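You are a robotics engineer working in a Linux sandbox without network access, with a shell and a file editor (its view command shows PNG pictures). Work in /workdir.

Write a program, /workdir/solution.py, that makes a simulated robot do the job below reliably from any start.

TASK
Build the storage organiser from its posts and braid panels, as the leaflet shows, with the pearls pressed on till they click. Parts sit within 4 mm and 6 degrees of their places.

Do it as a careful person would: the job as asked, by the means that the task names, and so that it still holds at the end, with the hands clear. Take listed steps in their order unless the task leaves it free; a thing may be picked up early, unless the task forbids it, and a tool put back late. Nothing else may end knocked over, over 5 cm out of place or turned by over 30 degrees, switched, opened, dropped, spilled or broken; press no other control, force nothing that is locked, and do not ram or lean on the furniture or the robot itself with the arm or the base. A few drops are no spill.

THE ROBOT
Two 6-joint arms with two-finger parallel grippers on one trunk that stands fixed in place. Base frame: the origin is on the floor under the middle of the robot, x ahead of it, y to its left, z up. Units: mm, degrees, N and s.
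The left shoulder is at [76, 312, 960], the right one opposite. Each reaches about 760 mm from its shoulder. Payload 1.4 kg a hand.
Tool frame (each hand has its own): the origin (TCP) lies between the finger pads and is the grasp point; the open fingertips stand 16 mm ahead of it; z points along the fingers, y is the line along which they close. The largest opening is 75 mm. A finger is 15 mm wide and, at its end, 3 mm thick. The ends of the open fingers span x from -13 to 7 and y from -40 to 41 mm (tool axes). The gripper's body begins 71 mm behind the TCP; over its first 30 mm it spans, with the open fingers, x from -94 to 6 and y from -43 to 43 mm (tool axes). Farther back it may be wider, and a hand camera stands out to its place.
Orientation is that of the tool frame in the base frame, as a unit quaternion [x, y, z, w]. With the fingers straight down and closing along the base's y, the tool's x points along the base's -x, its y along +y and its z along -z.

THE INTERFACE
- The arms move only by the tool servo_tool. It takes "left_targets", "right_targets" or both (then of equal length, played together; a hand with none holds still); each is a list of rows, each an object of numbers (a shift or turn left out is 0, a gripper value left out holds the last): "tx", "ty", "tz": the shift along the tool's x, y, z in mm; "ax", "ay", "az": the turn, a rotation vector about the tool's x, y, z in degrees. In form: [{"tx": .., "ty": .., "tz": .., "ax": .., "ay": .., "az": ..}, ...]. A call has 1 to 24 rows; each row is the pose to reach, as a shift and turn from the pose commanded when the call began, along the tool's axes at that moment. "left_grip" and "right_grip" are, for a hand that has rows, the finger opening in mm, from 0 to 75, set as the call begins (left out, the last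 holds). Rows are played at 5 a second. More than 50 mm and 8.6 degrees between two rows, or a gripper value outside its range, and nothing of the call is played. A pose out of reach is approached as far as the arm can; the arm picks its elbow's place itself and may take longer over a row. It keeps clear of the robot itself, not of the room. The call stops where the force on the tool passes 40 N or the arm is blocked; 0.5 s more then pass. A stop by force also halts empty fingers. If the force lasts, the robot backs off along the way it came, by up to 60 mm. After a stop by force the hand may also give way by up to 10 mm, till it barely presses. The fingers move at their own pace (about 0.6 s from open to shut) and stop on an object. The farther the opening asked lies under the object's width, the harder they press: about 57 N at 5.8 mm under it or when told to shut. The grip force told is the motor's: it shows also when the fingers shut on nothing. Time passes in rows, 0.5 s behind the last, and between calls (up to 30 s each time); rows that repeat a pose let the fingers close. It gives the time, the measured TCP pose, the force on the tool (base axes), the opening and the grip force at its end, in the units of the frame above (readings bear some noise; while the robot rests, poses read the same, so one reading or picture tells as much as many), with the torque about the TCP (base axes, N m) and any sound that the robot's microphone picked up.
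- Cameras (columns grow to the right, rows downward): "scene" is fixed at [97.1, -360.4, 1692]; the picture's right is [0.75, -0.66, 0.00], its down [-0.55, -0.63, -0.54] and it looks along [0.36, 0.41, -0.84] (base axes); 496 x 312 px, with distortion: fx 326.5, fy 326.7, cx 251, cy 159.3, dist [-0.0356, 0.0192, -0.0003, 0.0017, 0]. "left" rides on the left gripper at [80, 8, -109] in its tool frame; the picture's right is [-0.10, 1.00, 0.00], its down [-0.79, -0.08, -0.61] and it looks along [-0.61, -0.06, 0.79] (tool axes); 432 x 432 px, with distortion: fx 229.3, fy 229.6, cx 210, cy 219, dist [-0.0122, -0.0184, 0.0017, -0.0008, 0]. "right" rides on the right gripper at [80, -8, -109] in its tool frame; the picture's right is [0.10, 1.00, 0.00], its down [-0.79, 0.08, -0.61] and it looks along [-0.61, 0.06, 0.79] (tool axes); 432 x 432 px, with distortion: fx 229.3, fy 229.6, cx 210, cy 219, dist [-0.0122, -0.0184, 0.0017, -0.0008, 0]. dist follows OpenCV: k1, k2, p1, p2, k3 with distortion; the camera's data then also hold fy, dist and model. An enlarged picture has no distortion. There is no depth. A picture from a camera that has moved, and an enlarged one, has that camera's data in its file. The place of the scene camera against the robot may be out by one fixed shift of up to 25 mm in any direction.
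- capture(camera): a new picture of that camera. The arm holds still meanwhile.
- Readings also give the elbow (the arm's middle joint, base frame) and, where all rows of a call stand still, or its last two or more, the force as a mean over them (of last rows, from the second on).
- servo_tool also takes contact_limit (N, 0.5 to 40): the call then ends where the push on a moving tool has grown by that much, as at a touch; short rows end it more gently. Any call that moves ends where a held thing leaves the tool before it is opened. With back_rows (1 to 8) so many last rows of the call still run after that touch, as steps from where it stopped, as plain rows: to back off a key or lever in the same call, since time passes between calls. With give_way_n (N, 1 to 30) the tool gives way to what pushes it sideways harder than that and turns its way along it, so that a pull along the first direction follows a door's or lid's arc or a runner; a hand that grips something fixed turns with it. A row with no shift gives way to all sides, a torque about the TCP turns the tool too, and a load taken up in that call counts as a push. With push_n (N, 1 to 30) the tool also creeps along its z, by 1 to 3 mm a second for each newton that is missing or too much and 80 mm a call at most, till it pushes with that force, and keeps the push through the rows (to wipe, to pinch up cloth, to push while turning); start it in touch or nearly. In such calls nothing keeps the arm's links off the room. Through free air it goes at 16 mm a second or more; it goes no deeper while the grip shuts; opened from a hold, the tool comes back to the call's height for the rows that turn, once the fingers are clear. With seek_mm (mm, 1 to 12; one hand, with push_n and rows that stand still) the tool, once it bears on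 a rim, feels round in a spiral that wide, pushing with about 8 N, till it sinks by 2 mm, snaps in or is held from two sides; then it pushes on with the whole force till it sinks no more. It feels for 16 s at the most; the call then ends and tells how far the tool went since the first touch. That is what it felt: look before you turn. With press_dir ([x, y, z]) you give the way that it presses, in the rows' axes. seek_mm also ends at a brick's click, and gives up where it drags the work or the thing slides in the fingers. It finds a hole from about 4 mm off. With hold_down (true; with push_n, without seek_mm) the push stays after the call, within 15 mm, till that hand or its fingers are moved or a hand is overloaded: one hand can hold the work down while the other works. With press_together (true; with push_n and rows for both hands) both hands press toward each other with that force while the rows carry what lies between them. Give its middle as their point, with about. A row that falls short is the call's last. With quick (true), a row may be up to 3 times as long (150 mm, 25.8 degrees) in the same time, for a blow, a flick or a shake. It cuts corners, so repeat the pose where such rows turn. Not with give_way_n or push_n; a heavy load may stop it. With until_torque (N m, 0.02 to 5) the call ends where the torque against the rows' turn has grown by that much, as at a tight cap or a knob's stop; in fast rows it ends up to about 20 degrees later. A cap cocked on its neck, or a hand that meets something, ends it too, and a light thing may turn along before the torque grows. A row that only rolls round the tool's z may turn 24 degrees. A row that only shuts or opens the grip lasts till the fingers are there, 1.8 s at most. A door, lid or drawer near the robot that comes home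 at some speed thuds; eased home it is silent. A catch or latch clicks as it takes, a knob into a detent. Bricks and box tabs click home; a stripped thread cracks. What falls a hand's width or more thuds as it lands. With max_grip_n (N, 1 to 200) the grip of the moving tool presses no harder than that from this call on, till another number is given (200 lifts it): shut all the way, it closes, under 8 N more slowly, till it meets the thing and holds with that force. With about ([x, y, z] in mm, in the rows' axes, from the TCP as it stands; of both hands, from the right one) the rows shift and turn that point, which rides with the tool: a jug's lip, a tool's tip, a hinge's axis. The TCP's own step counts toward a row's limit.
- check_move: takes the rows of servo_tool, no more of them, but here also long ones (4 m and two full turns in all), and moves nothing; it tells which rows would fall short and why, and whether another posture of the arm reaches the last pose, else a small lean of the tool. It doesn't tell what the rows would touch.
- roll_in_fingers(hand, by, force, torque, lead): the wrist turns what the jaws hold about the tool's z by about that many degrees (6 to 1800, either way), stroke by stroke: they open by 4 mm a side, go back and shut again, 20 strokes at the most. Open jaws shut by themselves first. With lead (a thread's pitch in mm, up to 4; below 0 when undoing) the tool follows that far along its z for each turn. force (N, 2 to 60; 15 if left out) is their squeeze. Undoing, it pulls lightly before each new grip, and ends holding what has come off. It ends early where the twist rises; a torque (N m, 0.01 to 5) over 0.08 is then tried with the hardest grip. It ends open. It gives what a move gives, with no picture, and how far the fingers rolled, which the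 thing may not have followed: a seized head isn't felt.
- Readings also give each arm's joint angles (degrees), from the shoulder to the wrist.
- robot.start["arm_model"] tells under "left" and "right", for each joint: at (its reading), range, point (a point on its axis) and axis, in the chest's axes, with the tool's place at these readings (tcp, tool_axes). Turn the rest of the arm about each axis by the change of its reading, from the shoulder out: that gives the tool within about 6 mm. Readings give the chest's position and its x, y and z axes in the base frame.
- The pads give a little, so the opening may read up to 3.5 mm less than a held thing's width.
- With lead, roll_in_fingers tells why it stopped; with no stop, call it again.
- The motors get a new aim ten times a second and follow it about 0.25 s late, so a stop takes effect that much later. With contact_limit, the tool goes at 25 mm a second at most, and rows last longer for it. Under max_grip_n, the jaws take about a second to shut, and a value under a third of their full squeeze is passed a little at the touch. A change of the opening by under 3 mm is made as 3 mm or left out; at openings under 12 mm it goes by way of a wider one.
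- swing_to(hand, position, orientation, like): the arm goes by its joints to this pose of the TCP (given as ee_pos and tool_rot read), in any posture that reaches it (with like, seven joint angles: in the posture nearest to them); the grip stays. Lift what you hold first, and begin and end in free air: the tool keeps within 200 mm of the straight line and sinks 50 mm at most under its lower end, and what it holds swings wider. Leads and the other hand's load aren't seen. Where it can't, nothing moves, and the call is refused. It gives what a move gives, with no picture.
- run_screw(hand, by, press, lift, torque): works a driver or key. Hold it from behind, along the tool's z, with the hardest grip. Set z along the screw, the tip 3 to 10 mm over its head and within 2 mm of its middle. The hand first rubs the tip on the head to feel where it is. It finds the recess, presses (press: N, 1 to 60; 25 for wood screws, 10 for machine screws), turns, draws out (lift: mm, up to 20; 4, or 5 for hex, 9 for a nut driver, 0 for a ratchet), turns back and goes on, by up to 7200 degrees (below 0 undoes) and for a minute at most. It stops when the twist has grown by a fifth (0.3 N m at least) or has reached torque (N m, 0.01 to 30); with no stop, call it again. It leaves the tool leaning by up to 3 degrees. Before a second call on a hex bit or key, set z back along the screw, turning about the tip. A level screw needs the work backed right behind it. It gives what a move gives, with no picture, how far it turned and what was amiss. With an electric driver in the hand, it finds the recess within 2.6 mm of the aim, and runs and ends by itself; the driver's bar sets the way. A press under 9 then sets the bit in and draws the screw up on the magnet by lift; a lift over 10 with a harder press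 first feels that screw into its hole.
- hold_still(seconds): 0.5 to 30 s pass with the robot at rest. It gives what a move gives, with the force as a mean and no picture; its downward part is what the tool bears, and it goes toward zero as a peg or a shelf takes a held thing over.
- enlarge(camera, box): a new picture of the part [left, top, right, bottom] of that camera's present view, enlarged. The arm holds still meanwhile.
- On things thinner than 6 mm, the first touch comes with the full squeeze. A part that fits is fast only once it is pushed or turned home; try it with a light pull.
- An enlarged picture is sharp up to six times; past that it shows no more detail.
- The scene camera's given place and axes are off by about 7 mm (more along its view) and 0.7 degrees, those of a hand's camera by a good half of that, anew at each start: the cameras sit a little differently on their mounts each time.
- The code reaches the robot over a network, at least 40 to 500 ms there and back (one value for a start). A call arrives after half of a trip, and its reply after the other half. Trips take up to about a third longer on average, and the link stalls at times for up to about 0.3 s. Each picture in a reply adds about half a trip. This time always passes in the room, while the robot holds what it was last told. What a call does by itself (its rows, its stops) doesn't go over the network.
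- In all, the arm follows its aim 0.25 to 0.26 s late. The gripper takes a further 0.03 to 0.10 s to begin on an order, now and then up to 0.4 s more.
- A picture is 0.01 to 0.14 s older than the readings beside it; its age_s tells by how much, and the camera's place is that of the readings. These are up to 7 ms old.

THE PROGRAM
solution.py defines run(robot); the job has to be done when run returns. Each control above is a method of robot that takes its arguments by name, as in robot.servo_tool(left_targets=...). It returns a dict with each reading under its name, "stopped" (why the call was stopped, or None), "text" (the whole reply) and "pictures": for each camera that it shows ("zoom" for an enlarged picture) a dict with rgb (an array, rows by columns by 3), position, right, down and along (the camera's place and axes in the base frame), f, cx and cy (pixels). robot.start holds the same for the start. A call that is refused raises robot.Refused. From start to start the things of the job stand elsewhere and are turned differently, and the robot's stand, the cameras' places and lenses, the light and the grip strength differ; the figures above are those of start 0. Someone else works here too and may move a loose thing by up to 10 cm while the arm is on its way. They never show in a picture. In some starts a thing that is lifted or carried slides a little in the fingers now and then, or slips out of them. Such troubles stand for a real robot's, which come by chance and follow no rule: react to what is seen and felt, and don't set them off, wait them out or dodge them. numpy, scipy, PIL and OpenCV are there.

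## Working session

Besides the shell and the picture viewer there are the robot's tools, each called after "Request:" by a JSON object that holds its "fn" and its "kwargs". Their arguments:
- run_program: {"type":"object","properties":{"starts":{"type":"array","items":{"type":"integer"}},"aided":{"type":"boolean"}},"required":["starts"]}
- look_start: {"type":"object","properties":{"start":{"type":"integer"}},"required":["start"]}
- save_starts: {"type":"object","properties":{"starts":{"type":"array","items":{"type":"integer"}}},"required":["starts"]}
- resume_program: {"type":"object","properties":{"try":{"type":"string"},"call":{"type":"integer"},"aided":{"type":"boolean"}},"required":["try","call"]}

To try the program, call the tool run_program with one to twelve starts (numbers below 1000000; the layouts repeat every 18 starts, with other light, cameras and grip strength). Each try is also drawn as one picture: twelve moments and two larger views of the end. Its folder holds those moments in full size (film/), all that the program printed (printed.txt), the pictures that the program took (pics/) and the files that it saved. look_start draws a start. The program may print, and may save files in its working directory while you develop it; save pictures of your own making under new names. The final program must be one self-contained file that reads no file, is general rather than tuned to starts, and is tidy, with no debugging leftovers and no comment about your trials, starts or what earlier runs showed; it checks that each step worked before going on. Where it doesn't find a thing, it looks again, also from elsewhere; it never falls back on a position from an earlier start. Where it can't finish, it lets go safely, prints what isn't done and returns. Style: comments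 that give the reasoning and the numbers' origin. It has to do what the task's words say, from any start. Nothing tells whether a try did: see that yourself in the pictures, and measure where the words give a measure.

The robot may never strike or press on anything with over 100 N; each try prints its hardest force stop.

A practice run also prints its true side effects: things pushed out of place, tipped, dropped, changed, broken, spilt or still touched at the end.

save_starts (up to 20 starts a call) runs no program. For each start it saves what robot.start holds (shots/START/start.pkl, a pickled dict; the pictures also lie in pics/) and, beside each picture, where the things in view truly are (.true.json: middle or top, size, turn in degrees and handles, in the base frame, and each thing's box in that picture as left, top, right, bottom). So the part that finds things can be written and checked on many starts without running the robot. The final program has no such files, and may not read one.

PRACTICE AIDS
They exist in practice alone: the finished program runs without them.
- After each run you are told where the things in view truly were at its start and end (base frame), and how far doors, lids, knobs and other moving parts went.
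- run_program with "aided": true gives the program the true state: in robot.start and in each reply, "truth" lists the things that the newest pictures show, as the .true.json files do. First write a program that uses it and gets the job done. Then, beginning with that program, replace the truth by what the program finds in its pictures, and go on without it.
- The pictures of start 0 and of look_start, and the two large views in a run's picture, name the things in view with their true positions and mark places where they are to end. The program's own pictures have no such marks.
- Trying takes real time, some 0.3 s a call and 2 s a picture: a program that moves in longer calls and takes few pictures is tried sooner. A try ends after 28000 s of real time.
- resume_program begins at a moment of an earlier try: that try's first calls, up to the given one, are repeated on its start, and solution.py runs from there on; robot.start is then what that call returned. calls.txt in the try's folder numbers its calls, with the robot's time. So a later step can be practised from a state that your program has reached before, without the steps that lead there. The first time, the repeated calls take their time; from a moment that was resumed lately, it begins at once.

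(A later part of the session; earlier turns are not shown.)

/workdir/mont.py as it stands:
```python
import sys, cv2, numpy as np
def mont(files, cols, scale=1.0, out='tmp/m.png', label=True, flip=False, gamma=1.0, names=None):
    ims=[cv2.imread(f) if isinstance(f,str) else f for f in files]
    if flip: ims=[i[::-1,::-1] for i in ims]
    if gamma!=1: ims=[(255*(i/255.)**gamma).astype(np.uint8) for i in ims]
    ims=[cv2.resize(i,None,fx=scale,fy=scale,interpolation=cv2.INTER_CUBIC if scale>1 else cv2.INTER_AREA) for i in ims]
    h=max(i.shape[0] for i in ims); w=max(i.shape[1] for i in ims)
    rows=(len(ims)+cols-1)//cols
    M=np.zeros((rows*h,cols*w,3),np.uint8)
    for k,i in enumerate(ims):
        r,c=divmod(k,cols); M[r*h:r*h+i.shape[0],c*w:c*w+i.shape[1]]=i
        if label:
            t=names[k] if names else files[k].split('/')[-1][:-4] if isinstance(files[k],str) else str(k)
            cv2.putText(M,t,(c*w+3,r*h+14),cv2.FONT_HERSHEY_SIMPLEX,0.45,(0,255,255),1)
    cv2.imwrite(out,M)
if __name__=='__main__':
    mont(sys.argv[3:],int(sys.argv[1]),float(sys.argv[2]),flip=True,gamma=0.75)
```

View /workdir/tmp/m.png

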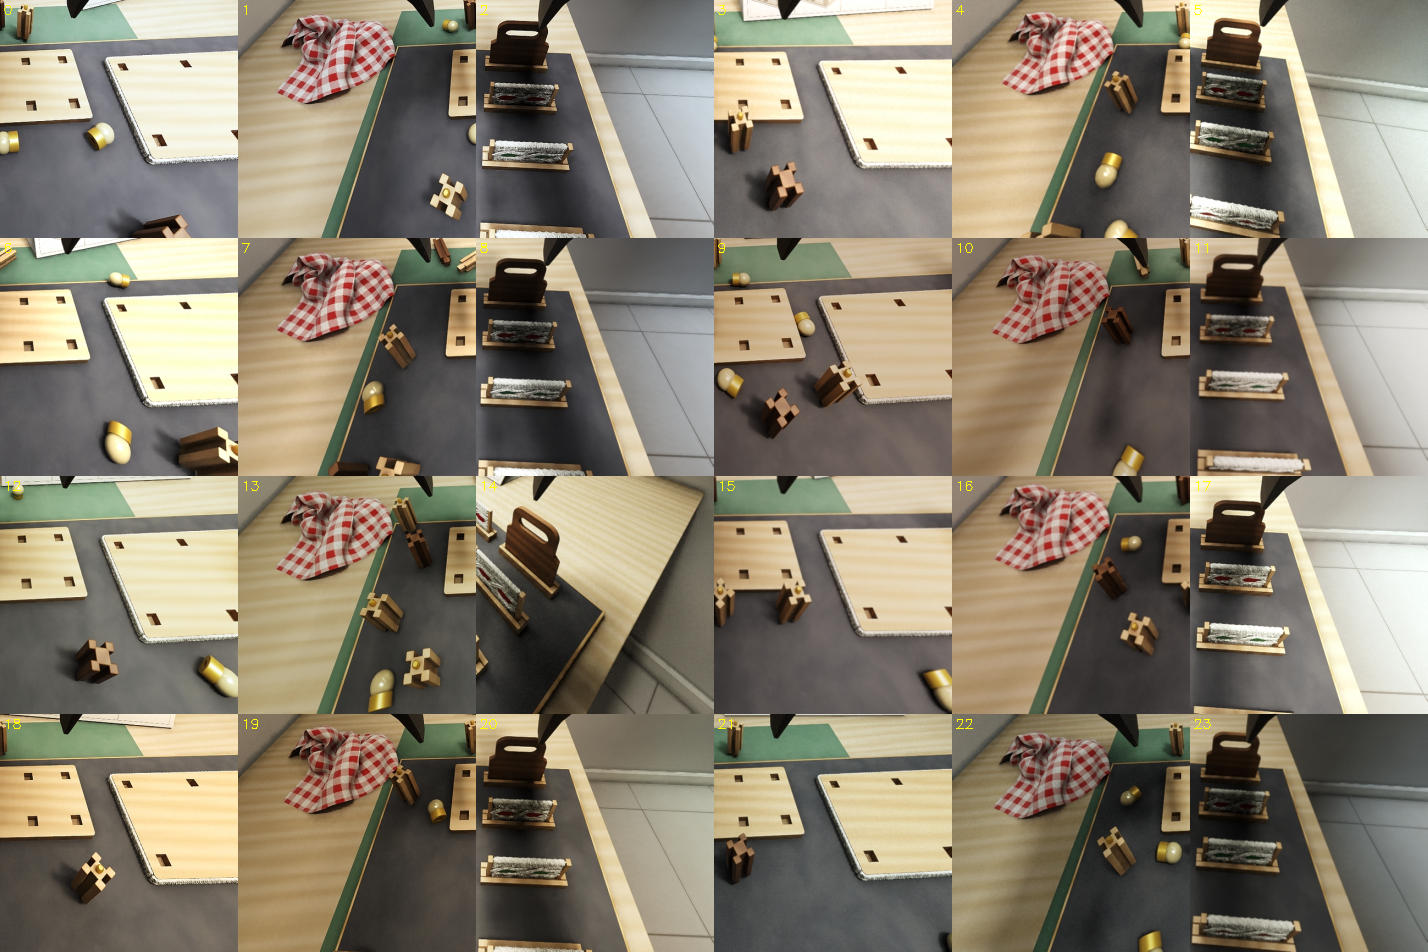

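```bash
cd /workdir; ls; wc -l src/*.py exp/common.py lib.py; cat src/a_geom.py src/b_parts.py
```

```text
build.py
exp
head.py
kin0.py
kin1.py
lib.py
mont.py
pics
runs
shots
solution.py
src
start0
tmp
vis0.py
  134 src/a_geom.py
  161 src/b_parts.py
  270 src/c_vision.py
  182 src/d_kin.py
  139 src/e_arm.py
  152 src/f_plan.py
   98 src/g_find.py
  400 src/h_job.py
   49 exp/common.py
   41 lib.py
 1626 total
import copy
import functools
import itertools

import cv2
import numpy as np
from scipy.spatial import ConvexHull
from scipy.spatial.transform import Rotation

# ---------------------------------------------------------------- geometry
# A pose is a 4 x 4 matrix. Lengths are mm, angles degrees.

EX, EY, EZ = np.eye(3)


def turn(vector):
    return cv2.Rodrigues(np.radians(np.asarray(vector, float)))[0]


def turn_of(matrix):
    return np.degrees(cv2.Rodrigues(np.ascontiguousarray(matrix))[0][:, 0])


def pose(shift=(0, 0, 0), rot=None):
    out = np.eye(4)
    out[:3, 3] = shift
    if rot is not None:
        out[:3, :3] = rot
    return out


def pose6(six):
    return pose(six[:3], turn(six[3:6]))


def six_of(frame):
    return np.r_[frame[:3, 3], turn_of(frame[:3, :3])]


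def flat(x, y, z, yaw):
    return pose((x, y, z), turn((0, 0, yaw)))


def inv(frame):
    return pose(-frame[:3, :3].T @ frame[:3, 3], frame[:3, :3].T)


def apply(frame, points):
    return np.asarray(points, float) @ frame[:3, :3].T + frame[:3, 3]


def shifted(frame, shift):
    return pose(frame[:3, 3] + shift, frame[:3, :3])


def yaw_of(frame):
    return np.degrees(np.arctan2(frame[1, 0], frame[0, 0]))


def lean_of(frame):
    return np.degrees(np.arccos(np.clip(frame[2, 2], -1, 1)))


def wrap(angle, period=360.0):
    return (angle + period / 2) % period - period / 2


def unit(vector):
    return vector / np.maximum(np.linalg.norm(vector, axis=-1, keepdims=True), 1e-9)


def tool_axes(yaw, tilt, side=0.0):
    """Fingers down, leaned by tilt away from the camera and by side along the closing line."""
    return turn((0, 0, yaw)) @ turn((0, -tilt, 0)) @ turn((side, 0, 0)) @ np.diag([-1.0, 1, -1])


class Solid:
    """A convex body, kept as its corners and its faces (normal . point <= offset)."""

    def __init__(self, corners, faces=None):
        self.corners = np.asarray(corners, float)
        if faces is None:
            faces = np.unique(np.round(ConvexHull(self.corners).equations, 5), axis=0)
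        self.faces = faces

    def at(self, frame):
        return Solid(apply(frame, self.corners), self.faces @ inv(frame))

    def hides(self, eye, points, grow=-0.15):
        """Whether the sight line from eye to each point passes through the body."""
        start = self.faces[:, :3] @ eye + self.faces[:, 3] - grow
        rate = (points - eye) @ self.faces[:, :3].T
        rate[np.abs(rate) < 1e-9] = 1e-9
        cross = -start / rate
        enter = np.where(rate < 0, cross, 0).max(1)
        leave = np.where(rate > 0, cross, 1).min(1)
        return enter < leave

    def distance(self, points):
        """A lower bound of each point's distance, negative inside."""
        return (points @ self.faces[:, :3].T + self.faces[:, 3]).max(-1)


def box(x0, x1, y0, y1, z0, z1):
    faces = np.c_[np.r_[-np.eye(3), np.eye(3)], [min(x0, x1), min(y0, y1), min(z0, z1),
                                                 -max(x0, x1), -max(y0, y1), -max(z0, z1)]]
    return Solid(list(itertools.product((x0, x1), (y0, y1), (z0, z1))), faces)


def lines(segments, step):
    """Samples along straight edges: rows of point (3), direction (3) and polarity.

    Polarity +1 means that the picture is brighter on the left of the direction, as seen
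    from the camera; 0 leaves it open.
    """
    rows = []
    for a, b, *sign in segments:
        a, b = np.array(a, float), np.array(b, float)
        length = np.linalg.norm(b - a)
        trim = min(0.22, 1.5 / length)
        for t in np.linspace(trim, 1 - trim, max(2, int(round(length / step)) + 1)):
            rows.append(np.r_[a + t * (b - a), (b - a) / length, sign[0] if sign else 0])
    return np.array(rows)


def ring(corners, sign=0):
    return [(a, b, sign) for a, b in zip(corners, list(corners[1:]) + [corners[0]])]


def square(x, y, z, half):
    return [(x - half, y - half, z), (x + half, y - half, z),
            (x + half, y + half, z), (x - half, y + half, z)]


# ---------------------------------------------------------------- the kit
# Sizes were measured in enlarged pictures of the parts.

BOARD_Z = 749.0                  # top of the black work board; the table is 9 mm lower
TABLE_Z = 740.0
BASE_Z = 765.0                   # top of the base
PITCH = 100.0                    # between neighbouring holes of the base
HOLE = 6.3                       # half width of a hole
TENON, TENON_LENGTH = 5.8, 12.0  # half width and length of a post's foot
POST_HEIGHT = 66.0               # from its shoulder to its top
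CORE, LUG, GROOVE = 6.0, 11.0, 3.9
STUD_RADIUS, STUD_HEIGHT = 2.95, 8.5
BALL_RADIUS, BALL_Z = 12.0, 18.3
COLLAR_RADIUS, COLLAR_HEIGHT = 11.1, 11.0
PANEL_HALF, PANEL_THICK, PANEL_HEIGHT, STILE = 43.0, 3.0, 62.0, 5.0
DIVIDER_HEIGHT = 108.0
CORNERS = [(1, 1), (-1, 1), (-1, -1), (1, -1)]


class Shape:
    """Convex solids for hiding and collisions, and the edges that a camera can see."""

    def __init__(self, solids, segments, step, curved=None):
        self.solids, self.curved = solids, curved
        self.straight = lines(segments, step) if segments else np.zeros((0, 7))
        corners = np.vstack([solid.corners for solid in solids] or [np.zeros((1, 3))])
        self.centre, self.half = (corners.max(0) + corners.min(0)) / 2, np.ptp(corners, axis=0) / 2
        self.height = 2 * self.half[2]
        self.bounds = box(*np.c_[corners.min(0), corners.max(0)].ravel())

    def skin(self):
        """Points all over the bounding box, about 11 mm apart."""
        cells = np.stack(np.meshgrid(*[np.linspace(-1, 1, int(h / 5.5) + 2) for h in self.half]), -1)
        return self.centre + self.half * cells[np.abs(cells).max(-1) == 1]

    def edges(self, eye):
        rows = self.straight
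        for solid in self.solids:
            rows = rows[~solid.hides(eye, rows[:, :3], -0.35)]
        return np.r_[rows, self.curved(eye)] if self.curved else rows


def circle(centre, axis, radius, count):
    u = unit(np.cross(axis, EX if abs(axis[0]) < 0.9 else EY))
    v = np.cross(axis, u)
    angle = np.linspace(0, 2 * np.pi, count, endpoint=False)[:, None]
    out = np.cos(angle) * u + np.sin(angle) * v
    return np.c_[centre + radius * out, np.cross(axis, out), np.zeros(count)]


def flanks(eye, radius, z0, z1, count):
    """The two outlines of an upright cylinder."""
    spread = np.arccos(min(1.0, radius / max(np.hypot(*eye[:2]), 1e-6)))
    angles = np.arctan2(eye[1], eye[0]) + np.array([-spread, spread])
    return np.array([(radius * np.cos(a), radius * np.sin(a), z, 0, 0, 1, 0)
                     for a in angles for z in np.linspace(z0, z1, count)])


def prism(radius, z0, z1):
    return Solid(np.r_[circle(z0 * EZ, EZ, radius, 12), circle(z1 * EZ, EZ, radius, 12)][:, :3])


def stud_edges(eye):
    rim = circle((POST_HEIGHT + STUD_HEIGHT) * EZ, EZ, STUD_RADIUS - 1.3, 12)
    foot = circle(POST_HEIGHT * EZ, EZ, STUD_RADIUS, 16)
    return np.r_[flanks(eye, STUD_RADIUS, POST_HEIGHT + 1, POST_HEIGHT + 6, 5),
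                 rim[rim[:, :2] @ eye[:2] < 0], foot[foot[:, :2] @ eye[:2] > 0]]


def post_shape(stud):
    """A square core with a lug at each corner; the origin is at the shoulder over the tenon."""
    top = POST_HEIGHT
    solids = [box(-CORE, CORE, -CORE, CORE, 0, top),
              box(-TENON, TENON, -TENON, TENON, -TENON_LENGTH, 0)]
    segments = ring(square(0, 0, -TENON_LENGTH, TENON))
    outer, inner = LUG - 0.2, GROOVE + 0.2    # the lugs' edges are slightly rounded
    for sx, sy in CORNERS:
        solids.append(box(sx * GROOVE, sx * LUG, sy * GROOVE, sy * LUG, 0, top))
        outline = [(sx * x, sy * y) for x, y in
                   [(CORE, inner), (outer, inner), (outer, outer), (inner, outer), (inner, CORE)]]
        segments += [((x, y, 1), (x, y, top - 1)) for x, y in outline[1:4]]
        for z in (0.2, top - 0.2):
            segments += [((*a, z), (*b, z)) for a, b in zip(outline, outline[1:])] * 2
        segments += [((sx * TENON, sy * TENON, -TENON_LENGTH), (sx * TENON, sy * TENON, 0))] * 2
    for axis in (turn((0, 0, 90 * k)) for k in range(4)):
        segments.append((axis @ (CORE - 0.2, -GROOVE, top - 0.2), axis @ (CORE - 0.2, GROOVE, top - 0.2)))
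    if stud:
        solids.append(prism(STUD_RADIUS, top, top + STUD_HEIGHT - 0.7))
    return Shape(solids, segments, 3.5, stud_edges if stud else None)


def pearl_edges(eye):
    """The ball's outline, the collar's flanks and rims, and the socket's mouth."""
    centre = BALL_Z * EZ
    reach = np.linalg.norm(eye - centre)
    toward = (eye - centre) / reach
    ball = circle(centre + toward * BALL_RADIUS ** 2 / reach, toward,
                  BALL_RADIUS * np.sqrt(1 - (BALL_RADIUS / reach) ** 2), 56)
    ball = ball[~COLLAR.hides(eye, ball[:, :3], 0.5) & (ball[:, 2] > COLLAR_HEIGHT + 1)]
    rows = [flanks(eye, COLLAR_RADIUS, 1.5, COLLAR_HEIGHT - 1.5, 7)]
    for z, facing in ((0.2, eye[2] < 0), (COLLAR_HEIGHT - 0.2, eye[2] > COLLAR_HEIGHT)):
        rim = circle(z * EZ, EZ, COLLAR_RADIUS - 0.15, 40)
        rows.append(rim[facing | (((eye[:2] - rim[:, :2]) * rim[:, :2]).sum(1) > 0)])
    if eye[2] < -0.25 * reach:
        rows.append(circle(0 * EZ, EZ, 4.1, 16))
    rows = np.vstack(rows)
    sight = rows[:, :3] - eye
    along = np.clip((sight @ (centre - eye)) / (sight ** 2).sum(1), 0, 1)
    clear = np.linalg.norm(eye + along[:, None] * sight - centre, axis=1) > BALL_RADIUS + 0.2
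    return np.r_[ball, rows[clear]]


def plate_shape(xs, ys, half_x, half_y, thick):
    """A drilled plate; the origin is the middle of its top, which is lighter than its holes."""
    holes = [edge for x in xs for y in ys for edge in ring(square(x, y, 0, HOLE), -1)]
    return Shape([box(-half_x, half_x, -half_y, half_y, -thick, 0)], holes, 2.0)


def panel_shape():
    """Rope between two wooden stiles; the origin is the middle of the foot, x the face's normal."""
    t, w, h = PANEL_THICK, PANEL_HALF, PANEL_HEIGHT
    segments = [((x, -w, z), (x, w, z)) for x in (-t, t) for z in (0, h)]
    for y in (-w, w):
        segments += ring([(-t, y, 0), (t, y, 0), (t, y, h), (-t, y, h)]) * 2
        segments += [((x, y * (1 - STILE / w), 0), (x, y * (1 - STILE / w), h)) for x in (-t, t)]
    return Shape([box(-t, t, -w, w, 0, h)], segments, 5.0)


def divider_shape():
    """A board of a panel's size with a handle on top."""
    def slab(outline):
        return Solid([(x, y, z) for x in (-PANEL_THICK, PANEL_THICK) for y, z in outline])

    def mirrored(half):
        return half + [(-y, z) for y, z in half[::-1]]

    foot = [(PANEL_HALF, 0), (PANEL_HALF, PANEL_HEIGHT), (35, 68)]
    handle = [(35, 96), (31.5, 104.5), (23, DIVIDER_HEIGHT)]
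    slot = [(15, 78), (22, 81), (25, 88), (22, 95), (15, 98)]
    solids = [slab(mirrored(foot)), slab(mirrored([(35, 68), (35, 78)])), slab(mirrored([(34, 98)] + handle[1:]))]
    solids += [box(-PANEL_THICK, PANEL_THICK, sign * 25, sign * 35, 78, 98) for sign in (-1, 1)]
    segments = [edge for x in (-PANEL_THICK, PANEL_THICK) for outline in (foot + handle, slot)
                for edge in ring([(x, y, z) for y, z in mirrored(outline)])]
    segments += [((-PANEL_THICK, y, z), (PANEL_THICK, y, z)) for y, z in mirrored(foot[:2])]
    return Shape(solids, segments, 4.0)


COLLAR = prism(COLLAR_RADIUS, 0, COLLAR_HEIGHT)
PEARL = Shape([COLLAR, Solid(np.vstack([circle((BALL_Z + BALL_RADIUS * np.sin(a)) * EZ, EZ,
                                               BALL_RADIUS * np.cos(a), 8)[:, :3]
                                        for a in np.radians([-35, 0, 35, 70])]))],
              [], 0, pearl_edges)
LIGHT_POST, DARK_POST = post_shape(True), post_shape(False)
BASE = plate_shape((-PITCH / 2, PITCH / 2), (-PITCH, 0, PITCH), 70.5, 120.5, 16)
BLOCK = plate_shape((-35, 35), (-60, 0, 60), 55, 80, 13)
STAND = Shape([box(-10, 10, -50, 50, 0, 15)], [], 0)
PANEL, DIVIDER = panel_shape(), divider_shape()
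SHAPES = {"light post": LIGHT_POST, "dark post": DARK_POST, "red panel": PANEL,
          "green panel": PANEL, "divider": DIVIDER, "pearl": PEARL}
```

```bash
cd /workdir; cat src/c_vision.py
```

```text
# ---------------------------------------------------------------- seeing


class Body:
    """A rigid thing whose pose can be fitted. A hand is a body that carries a camera."""

    def __init__(self, shape, frame, kind=""):
        self.shape, self.pose, self.kind = shape, frame, kind

    def solids(self):
        return [solid.at(self.pose) for solid in self.shape.solids]


class Picture:
    """One picture, taken from hand (a Body) by the camera at mount in the tool's frame."""

    def __init__(self, raw):
        self.rgb = np.asarray(raw["rgb"]).astype(np.float32)
        self.focal = np.array([raw["f"], raw.get("fy", raw["f"])])
        self.centre = np.array([raw["cx"], raw["cy"]])
        self.dist = raw.get("dist")
        axes = np.array([raw["right"], raw["down"], raw["along"]]).T
        self.read = pose(raw["position"], Rotation.from_matrix(axes).as_matrix())
        self.hand = self.mount = self.side = None
        self.maps = {}

    @property
    def camera(self):
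        return self.hand.pose @ self.mount

    def pixels(self, points):
        """Where points, given in the camera's frame, appear."""
        xy = points[..., :2] / np.maximum(points[..., 2:], 5)
        if self.dist is not None:
            k1, k2, p1, p2 = self.dist[:4]
            x, y = xy[..., 0], xy[..., 1]
            r2 = np.minimum(x * x + y * y, 2.2)
            gain = 1 + k1 * r2 + k2 * r2 * r2
            xy = np.stack([x * gain + 2 * p1 * x * y + p2 * (r2 + 2 * x * x),
                           y * gain + p1 * (r2 + 2 * y * y) + 2 * p2 * x * y], -1)
        return xy * self.focal + self.centre

    def project(self, points):
        return self.pixels(apply(inv(self.camera), points))

    def inside(self, uv, border=3):
        limit = np.array(self.rgb.shape[1::-1]) - 1 - border
        return ((uv > border) & (uv < limit)).all(-1)

    def sample(self, uv, image=None):
        image = self.rgb if image is None else image
        flat_uv = np.clip(uv.reshape(-1, 2), -9, 9999).astype(np.float32)
        count = len(flat_uv)
        grid = np.resize(flat_uv, (count // 1024 + 1, 1024, 2))
        out = cv2.remap(image, grid, None, cv2.INTER_LINEAR, borderMode=cv2.BORDER_REPLICATE)
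        return out.reshape((-1,) + image.shape[2:])[:count].reshape(uv.shape[:-1] + image.shape[2:])

    def hidden(self, points, bodies, grow=0.8):
        """Which points are out of sight behind the fingers or these bodies."""
        eye = self.camera[:3, 3]
        out = np.zeros(len(points), bool)
        for body in [self.hand, *bodies]:
            frame = inv(body.pose)
            local_eye, local = apply(frame, eye), apply(frame, points)
            near = body.shape.bounds.hides(local_eye, local, grow) & ~out
            if near.any():
                out[near] = np.any([solid.hides(local_eye, local[near], grow) for solid in body.shape.solids], 0)
        return out

    def visible_edges(self, body, others):
        rows = body.shape.edges(apply(inv(body.pose), self.camera[:3, 3]))
        points = apply(body.pose, rows[:, :3])
        local = apply(inv(self.camera), points)
        keep = self.inside(self.pixels(local)) & (local[:, 2] > 20)
        if body is not self.hand:
            keep[keep] = ~self.hidden(points[keep], [o for o in others if o is not body])
        return rows[keep]

    def normals(self, frame, rows):
        """Pixels and edge normals of a body's edge samples, the body being at frame."""
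        local = inv(self.camera) @ frame
        uv = self.pixels(apply(local, rows[:, :3]))
        along = unit(self.pixels(apply(local, rows[:, :3] + 0.2 * rows[:, 3:6])) - uv)
        return uv, np.c_[along[:, 1], -along[:, 0]]

    def find_edges(self, uv, normal, polarity, reach):
        """The likeliest edge within reach (px) along each normal, and its contrast."""
        offsets = np.arange(-np.ceil(reach) - 2, np.ceil(reach) + 2.01, 0.5)
        grid = uv[:, None] + offsets[None, :, None] * normal[:, None]
        along = np.c_[-normal[:, 1], normal[:, 0]][:, None]
        profile = sum(self.sample(grid + k * along) for k in (-1.5, -0.5, 0.5, 1.5)) / 4
        step = profile[:, 4:] + profile[:, 3:-1] - profile[:, 1:-3] - profile[:, :-4]
        size = np.linalg.norm(step, axis=2)
        size[step.sum(2) * polarity[:, None] < 0] = 0
        peak = (size[:, 1:-1] >= size[:, :-2]) & (size[:, 1:-1] > size[:, 2:])
        contrast = peak * size[:, 1:-1] / (profile.sum(2)[:, 3:-3] + 120)
        offsets = offsets[3:-3]
        best = np.argmax(np.sqrt(contrast) * np.exp(-0.5 * (offsets / reach) ** 2), 1)
        row = np.arange(len(best))
        a, b, c = (size[row, best + k] for k in range(3))
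        found = offsets[best] + 0.25 * np.clip((a - c) / np.minimum(a - 2 * b + c, -1e-6), -1, 1)
        return uv + found[:, None] * normal, contrast[row, best]

    def edge_map(self, blur):
        """The local structure tensor of the log colours, which lighting leaves much alone."""
        blur = round(max(blur, 0.5) * 2) / 2
        if blur not in self.maps:
            log = cv2.GaussianBlur(np.log(self.rgb + 30), (0, 0), max(0.7, 0.5 * blur))
            gx, gy = (cv2.Sobel(log, cv2.CV_32F, *d, scale=max(1, blur ** 0.5) / 8) for d in ((1, 0), (0, 1)))
            tensor = np.dstack([(gx * gx).sum(2), (gx * gy).sum(2), (gy * gy).sum(2)])
            self.maps[blur] = cv2.GaussianBlur(tensor, (0, 0), 0.7 * blur)
        return self.maps[blur]

    def edge_score(self, uv, normal, blur):
        """From 0 to 1: how clearly an edge with this normal passes through each pixel."""
        xx, xy, yy = np.moveaxis(self.sample(uv, self.edge_map(blur)), -1, 0)
        nx, ny = normal[..., 0], normal[..., 1]
        across = np.maximum(xx * nx * nx + 2 * xy * nx * ny + yy * ny * ny, 0)
        strength = np.maximum(np.sqrt(across) - 1.5 * np.sqrt(np.maximum(xx + yy - across, 0)), 0)
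        return strength / (strength + 0.06) * self.inside(uv)

    def scale(self, point):
        """Pixels per mm at a point."""
        return self.focal[0] / max(apply(inv(self.camera), point)[2], 30)


class Fit:
    """Fits the poses of bodies and hands to the edges in pictures, held by soft ties."""

    def __init__(self, pictures, others=()):
        self.pictures, self.others = list(pictures), list(others)
        self.free, self.shown, self.ties = [], [], []
        self.support, self.information = {}, None

    def tie(self, body, sigma, frame=None, to=None, axes=None, shown=True):
        """body lies at frame (on the body to, else in the room) within sigma.

        sigma holds three shifts and three turns, along the axes of the pose axes, which is
        given in the body's own frame.
        """
        if frame is None:
            frame = body.pose if to is None else inv(to.pose) @ body.pose
        self.ties.append((body, to, frame, np.eye(4) if axes is None else axes, np.array(sigma, float)))
        if body not in self.free:
            self.free.append(body)
            if shown:
                self.shown.append(body)
        return self

    def tie_hands(self, shift=0.7, angle=0.15):
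        """The calibrated arm is good to about this much (its gears' play remains)."""
        for hand in {id(p.hand): p.hand for p in self.pictures}.values():
            self.tie(hand, [shift] * 3 + [angle] * 3, shown=False)
        return self

    def slot(self, body):
        return slice(6 * self.free.index(body), 6 * self.free.index(body) + 6)

    def measure(self, reach):
        found = []
        for picture in self.pictures:
            for body in self.shown:
                rows = picture.visible_edges(body, self.shown + self.others)
                if len(rows):
                    scale = picture.scale(apply(body.pose, rows[:, :3].mean(0)))
                    pixels = float(np.clip(reach * scale, 1.5, 25))
                    uv, normal = picture.normals(body.pose, rows)
                    edge, contrast = picture.find_edges(uv, normal, rows[:, 6], pixels)
                    found.append((picture, body, rows[:, :3], edge, normal, contrast, pixels, scale))
        return found

    def step(self, found):
        size = 6 * len(self.free)
        matrix, gradient = np.zeros((size, size)), np.zeros(size)
        counts = {body: np.zeros(2) for body in self.shown}
        for picture, body, points, edge, normal, contrast, pixels, scale in found:
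            to_camera = inv(picture.camera) @ body.pose
            local = apply(to_camera, points)
            miss = ((picture.pixels(local) - edge) * normal).sum(1)
            slope = np.c_[normal, -(normal * local[:, :2]).sum(1) / local[:, 2]] * picture.focal[0] / local[:, 2:]
            rows = np.zeros((len(miss), size))
            in_body = slope @ to_camera[:3, :3]
            rows[:, self.slot(body)] = np.c_[in_body, np.radians(np.cross(points, in_body))]
            if picture.hand in self.free:
                in_hand = slope @ picture.mount[:3, :3].T
                lever = apply(picture.mount, local)
                rows[:, self.slot(picture.hand)] -= np.c_[in_hand, np.radians(np.cross(lever, in_hand))]
            # Samples on one edge share their errors, so each counts as rather noisy.
            noise = np.hypot(0.45, 0.2 * scale)
            weight = np.clip(contrast / 0.08 - 0.25, 0, 1) / (1 + (miss / (0.55 * pixels)) ** 2) ** 2 / noise ** 2
            matrix += rows.T @ (weight[:, None] * rows)
            gradient += rows.T @ (weight * miss)
            counts[body] += ((contrast > 0.03) & (np.abs(miss) < max(0.7, 0.4 * scale))).sum(), len(miss)
        self.support = {body: (good / max(total, 1), int(good)) for body, (good, total) in counts.items()}
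        self.information = matrix.copy()
        for body, to, frame, axes, sigma in self.ties:
            relative = body.pose if to is None else inv(to.pose) @ body.pose
            miss = six_of(inv(frame @ axes) @ relative @ axes) / sigma
            rows = np.zeros((6, size))
            rows[:, self.slot(body)] = adjoint(inv(axes)) / sigma[:, None]
            if to in self.free:
                rows[:, self.slot(to)] = -adjoint(inv(relative @ axes)) / sigma[:, None]
            matrix += rows.T @ rows
            gradient += rows.T @ miss
        self.covariance = np.linalg.inv(matrix)
        change = -self.covariance @ gradient
        for body in self.free:
            body.pose = body.pose @ pose6(change[self.slot(body)])

    def solve(self, reaches=(2.5, 1.5, 0.9, 0.6)):
        """reaches: how far (mm) to look for each edge, pass by pass."""
        for reach in reaches:
            found = self.measure(reach)
            for _ in range(3):
                self.step(found)
        return self


def adjoint(frame):
    """Carries a small motion (mm, degrees) from a frame's axes to those of its parent."""
    rot = frame[:3, :3]
    out = np.zeros((6, 6))
    out[:3, :3] = out[3:, 3:] = rot
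    out[:3, 3:] = np.radians(np.cross(frame[:3, 3], rot.T).T)
    return out


def best_shift(pictures, bodies, shifts, step, others=()):
    """The shift at which some bodies, moved together, match the pictures best, and its score."""
    total, count = np.zeros(len(shifts)), 10
    for picture, body in itertools.product(pictures, bodies):
        rows = picture.visible_edges(body, others)
        rows = rows[::max(1, len(rows) // 130)]
        if len(rows) >= 8:
            _, normal = picture.normals(body.pose, rows)
            points = apply(body.pose, rows[:, :3])
            blur = 0.4 * step * picture.scale(points.mean(0))
            total += picture.edge_score(picture.project(points + shifts[:, None]), normal[None], blur).sum(1)
            count += len(rows)
    # Among equals, the smallest shift wins.
    index = np.argmax(total - 0.01 * np.linalg.norm(shifts, axis=1))
    return shifts[index], total[index] / count


def search(pictures, body, frames, shifts, step, others=()):
    """Moves body to the best of the frames, each tried at all shifts; returns the score."""
    best = (-1.0, body.pose)
    for body.pose in frames:
        shift, score = best_shift(pictures, [body], shifts, step, others)
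        if score > best[0]:
            best = (score, shifted(body.pose, shift))
    body.pose = best[1]
    return best[0]


def grid(reach, step, first=EX, second=EY, second_reach=None):
    """Shifts that cover a rectangle."""
    a, b = (np.linspace(-r, r, 2 * int(round(r / step)) + 1)
            for r in (reach, reach if second_reach is None else second_reach))
    return (a[:, None, None] * first + b[None, :, None] * second).reshape(-1, 3)




def across_sight(picture, point, reach, step):
    """Shifts that cover a cube round a point, coarsely along the line of sight."""
    sight = unit(point - picture.camera[:3, 3])
    first = unit(np.cross(sight, picture.camera[:3, 1]))
    plane = grid(reach, step, first, np.cross(sight, first))
    return np.vstack([plane + depth * sight for depth in np.linspace(-reach, reach, 2 * int(reach / 5) + 1) * (reach >= 5)])
```

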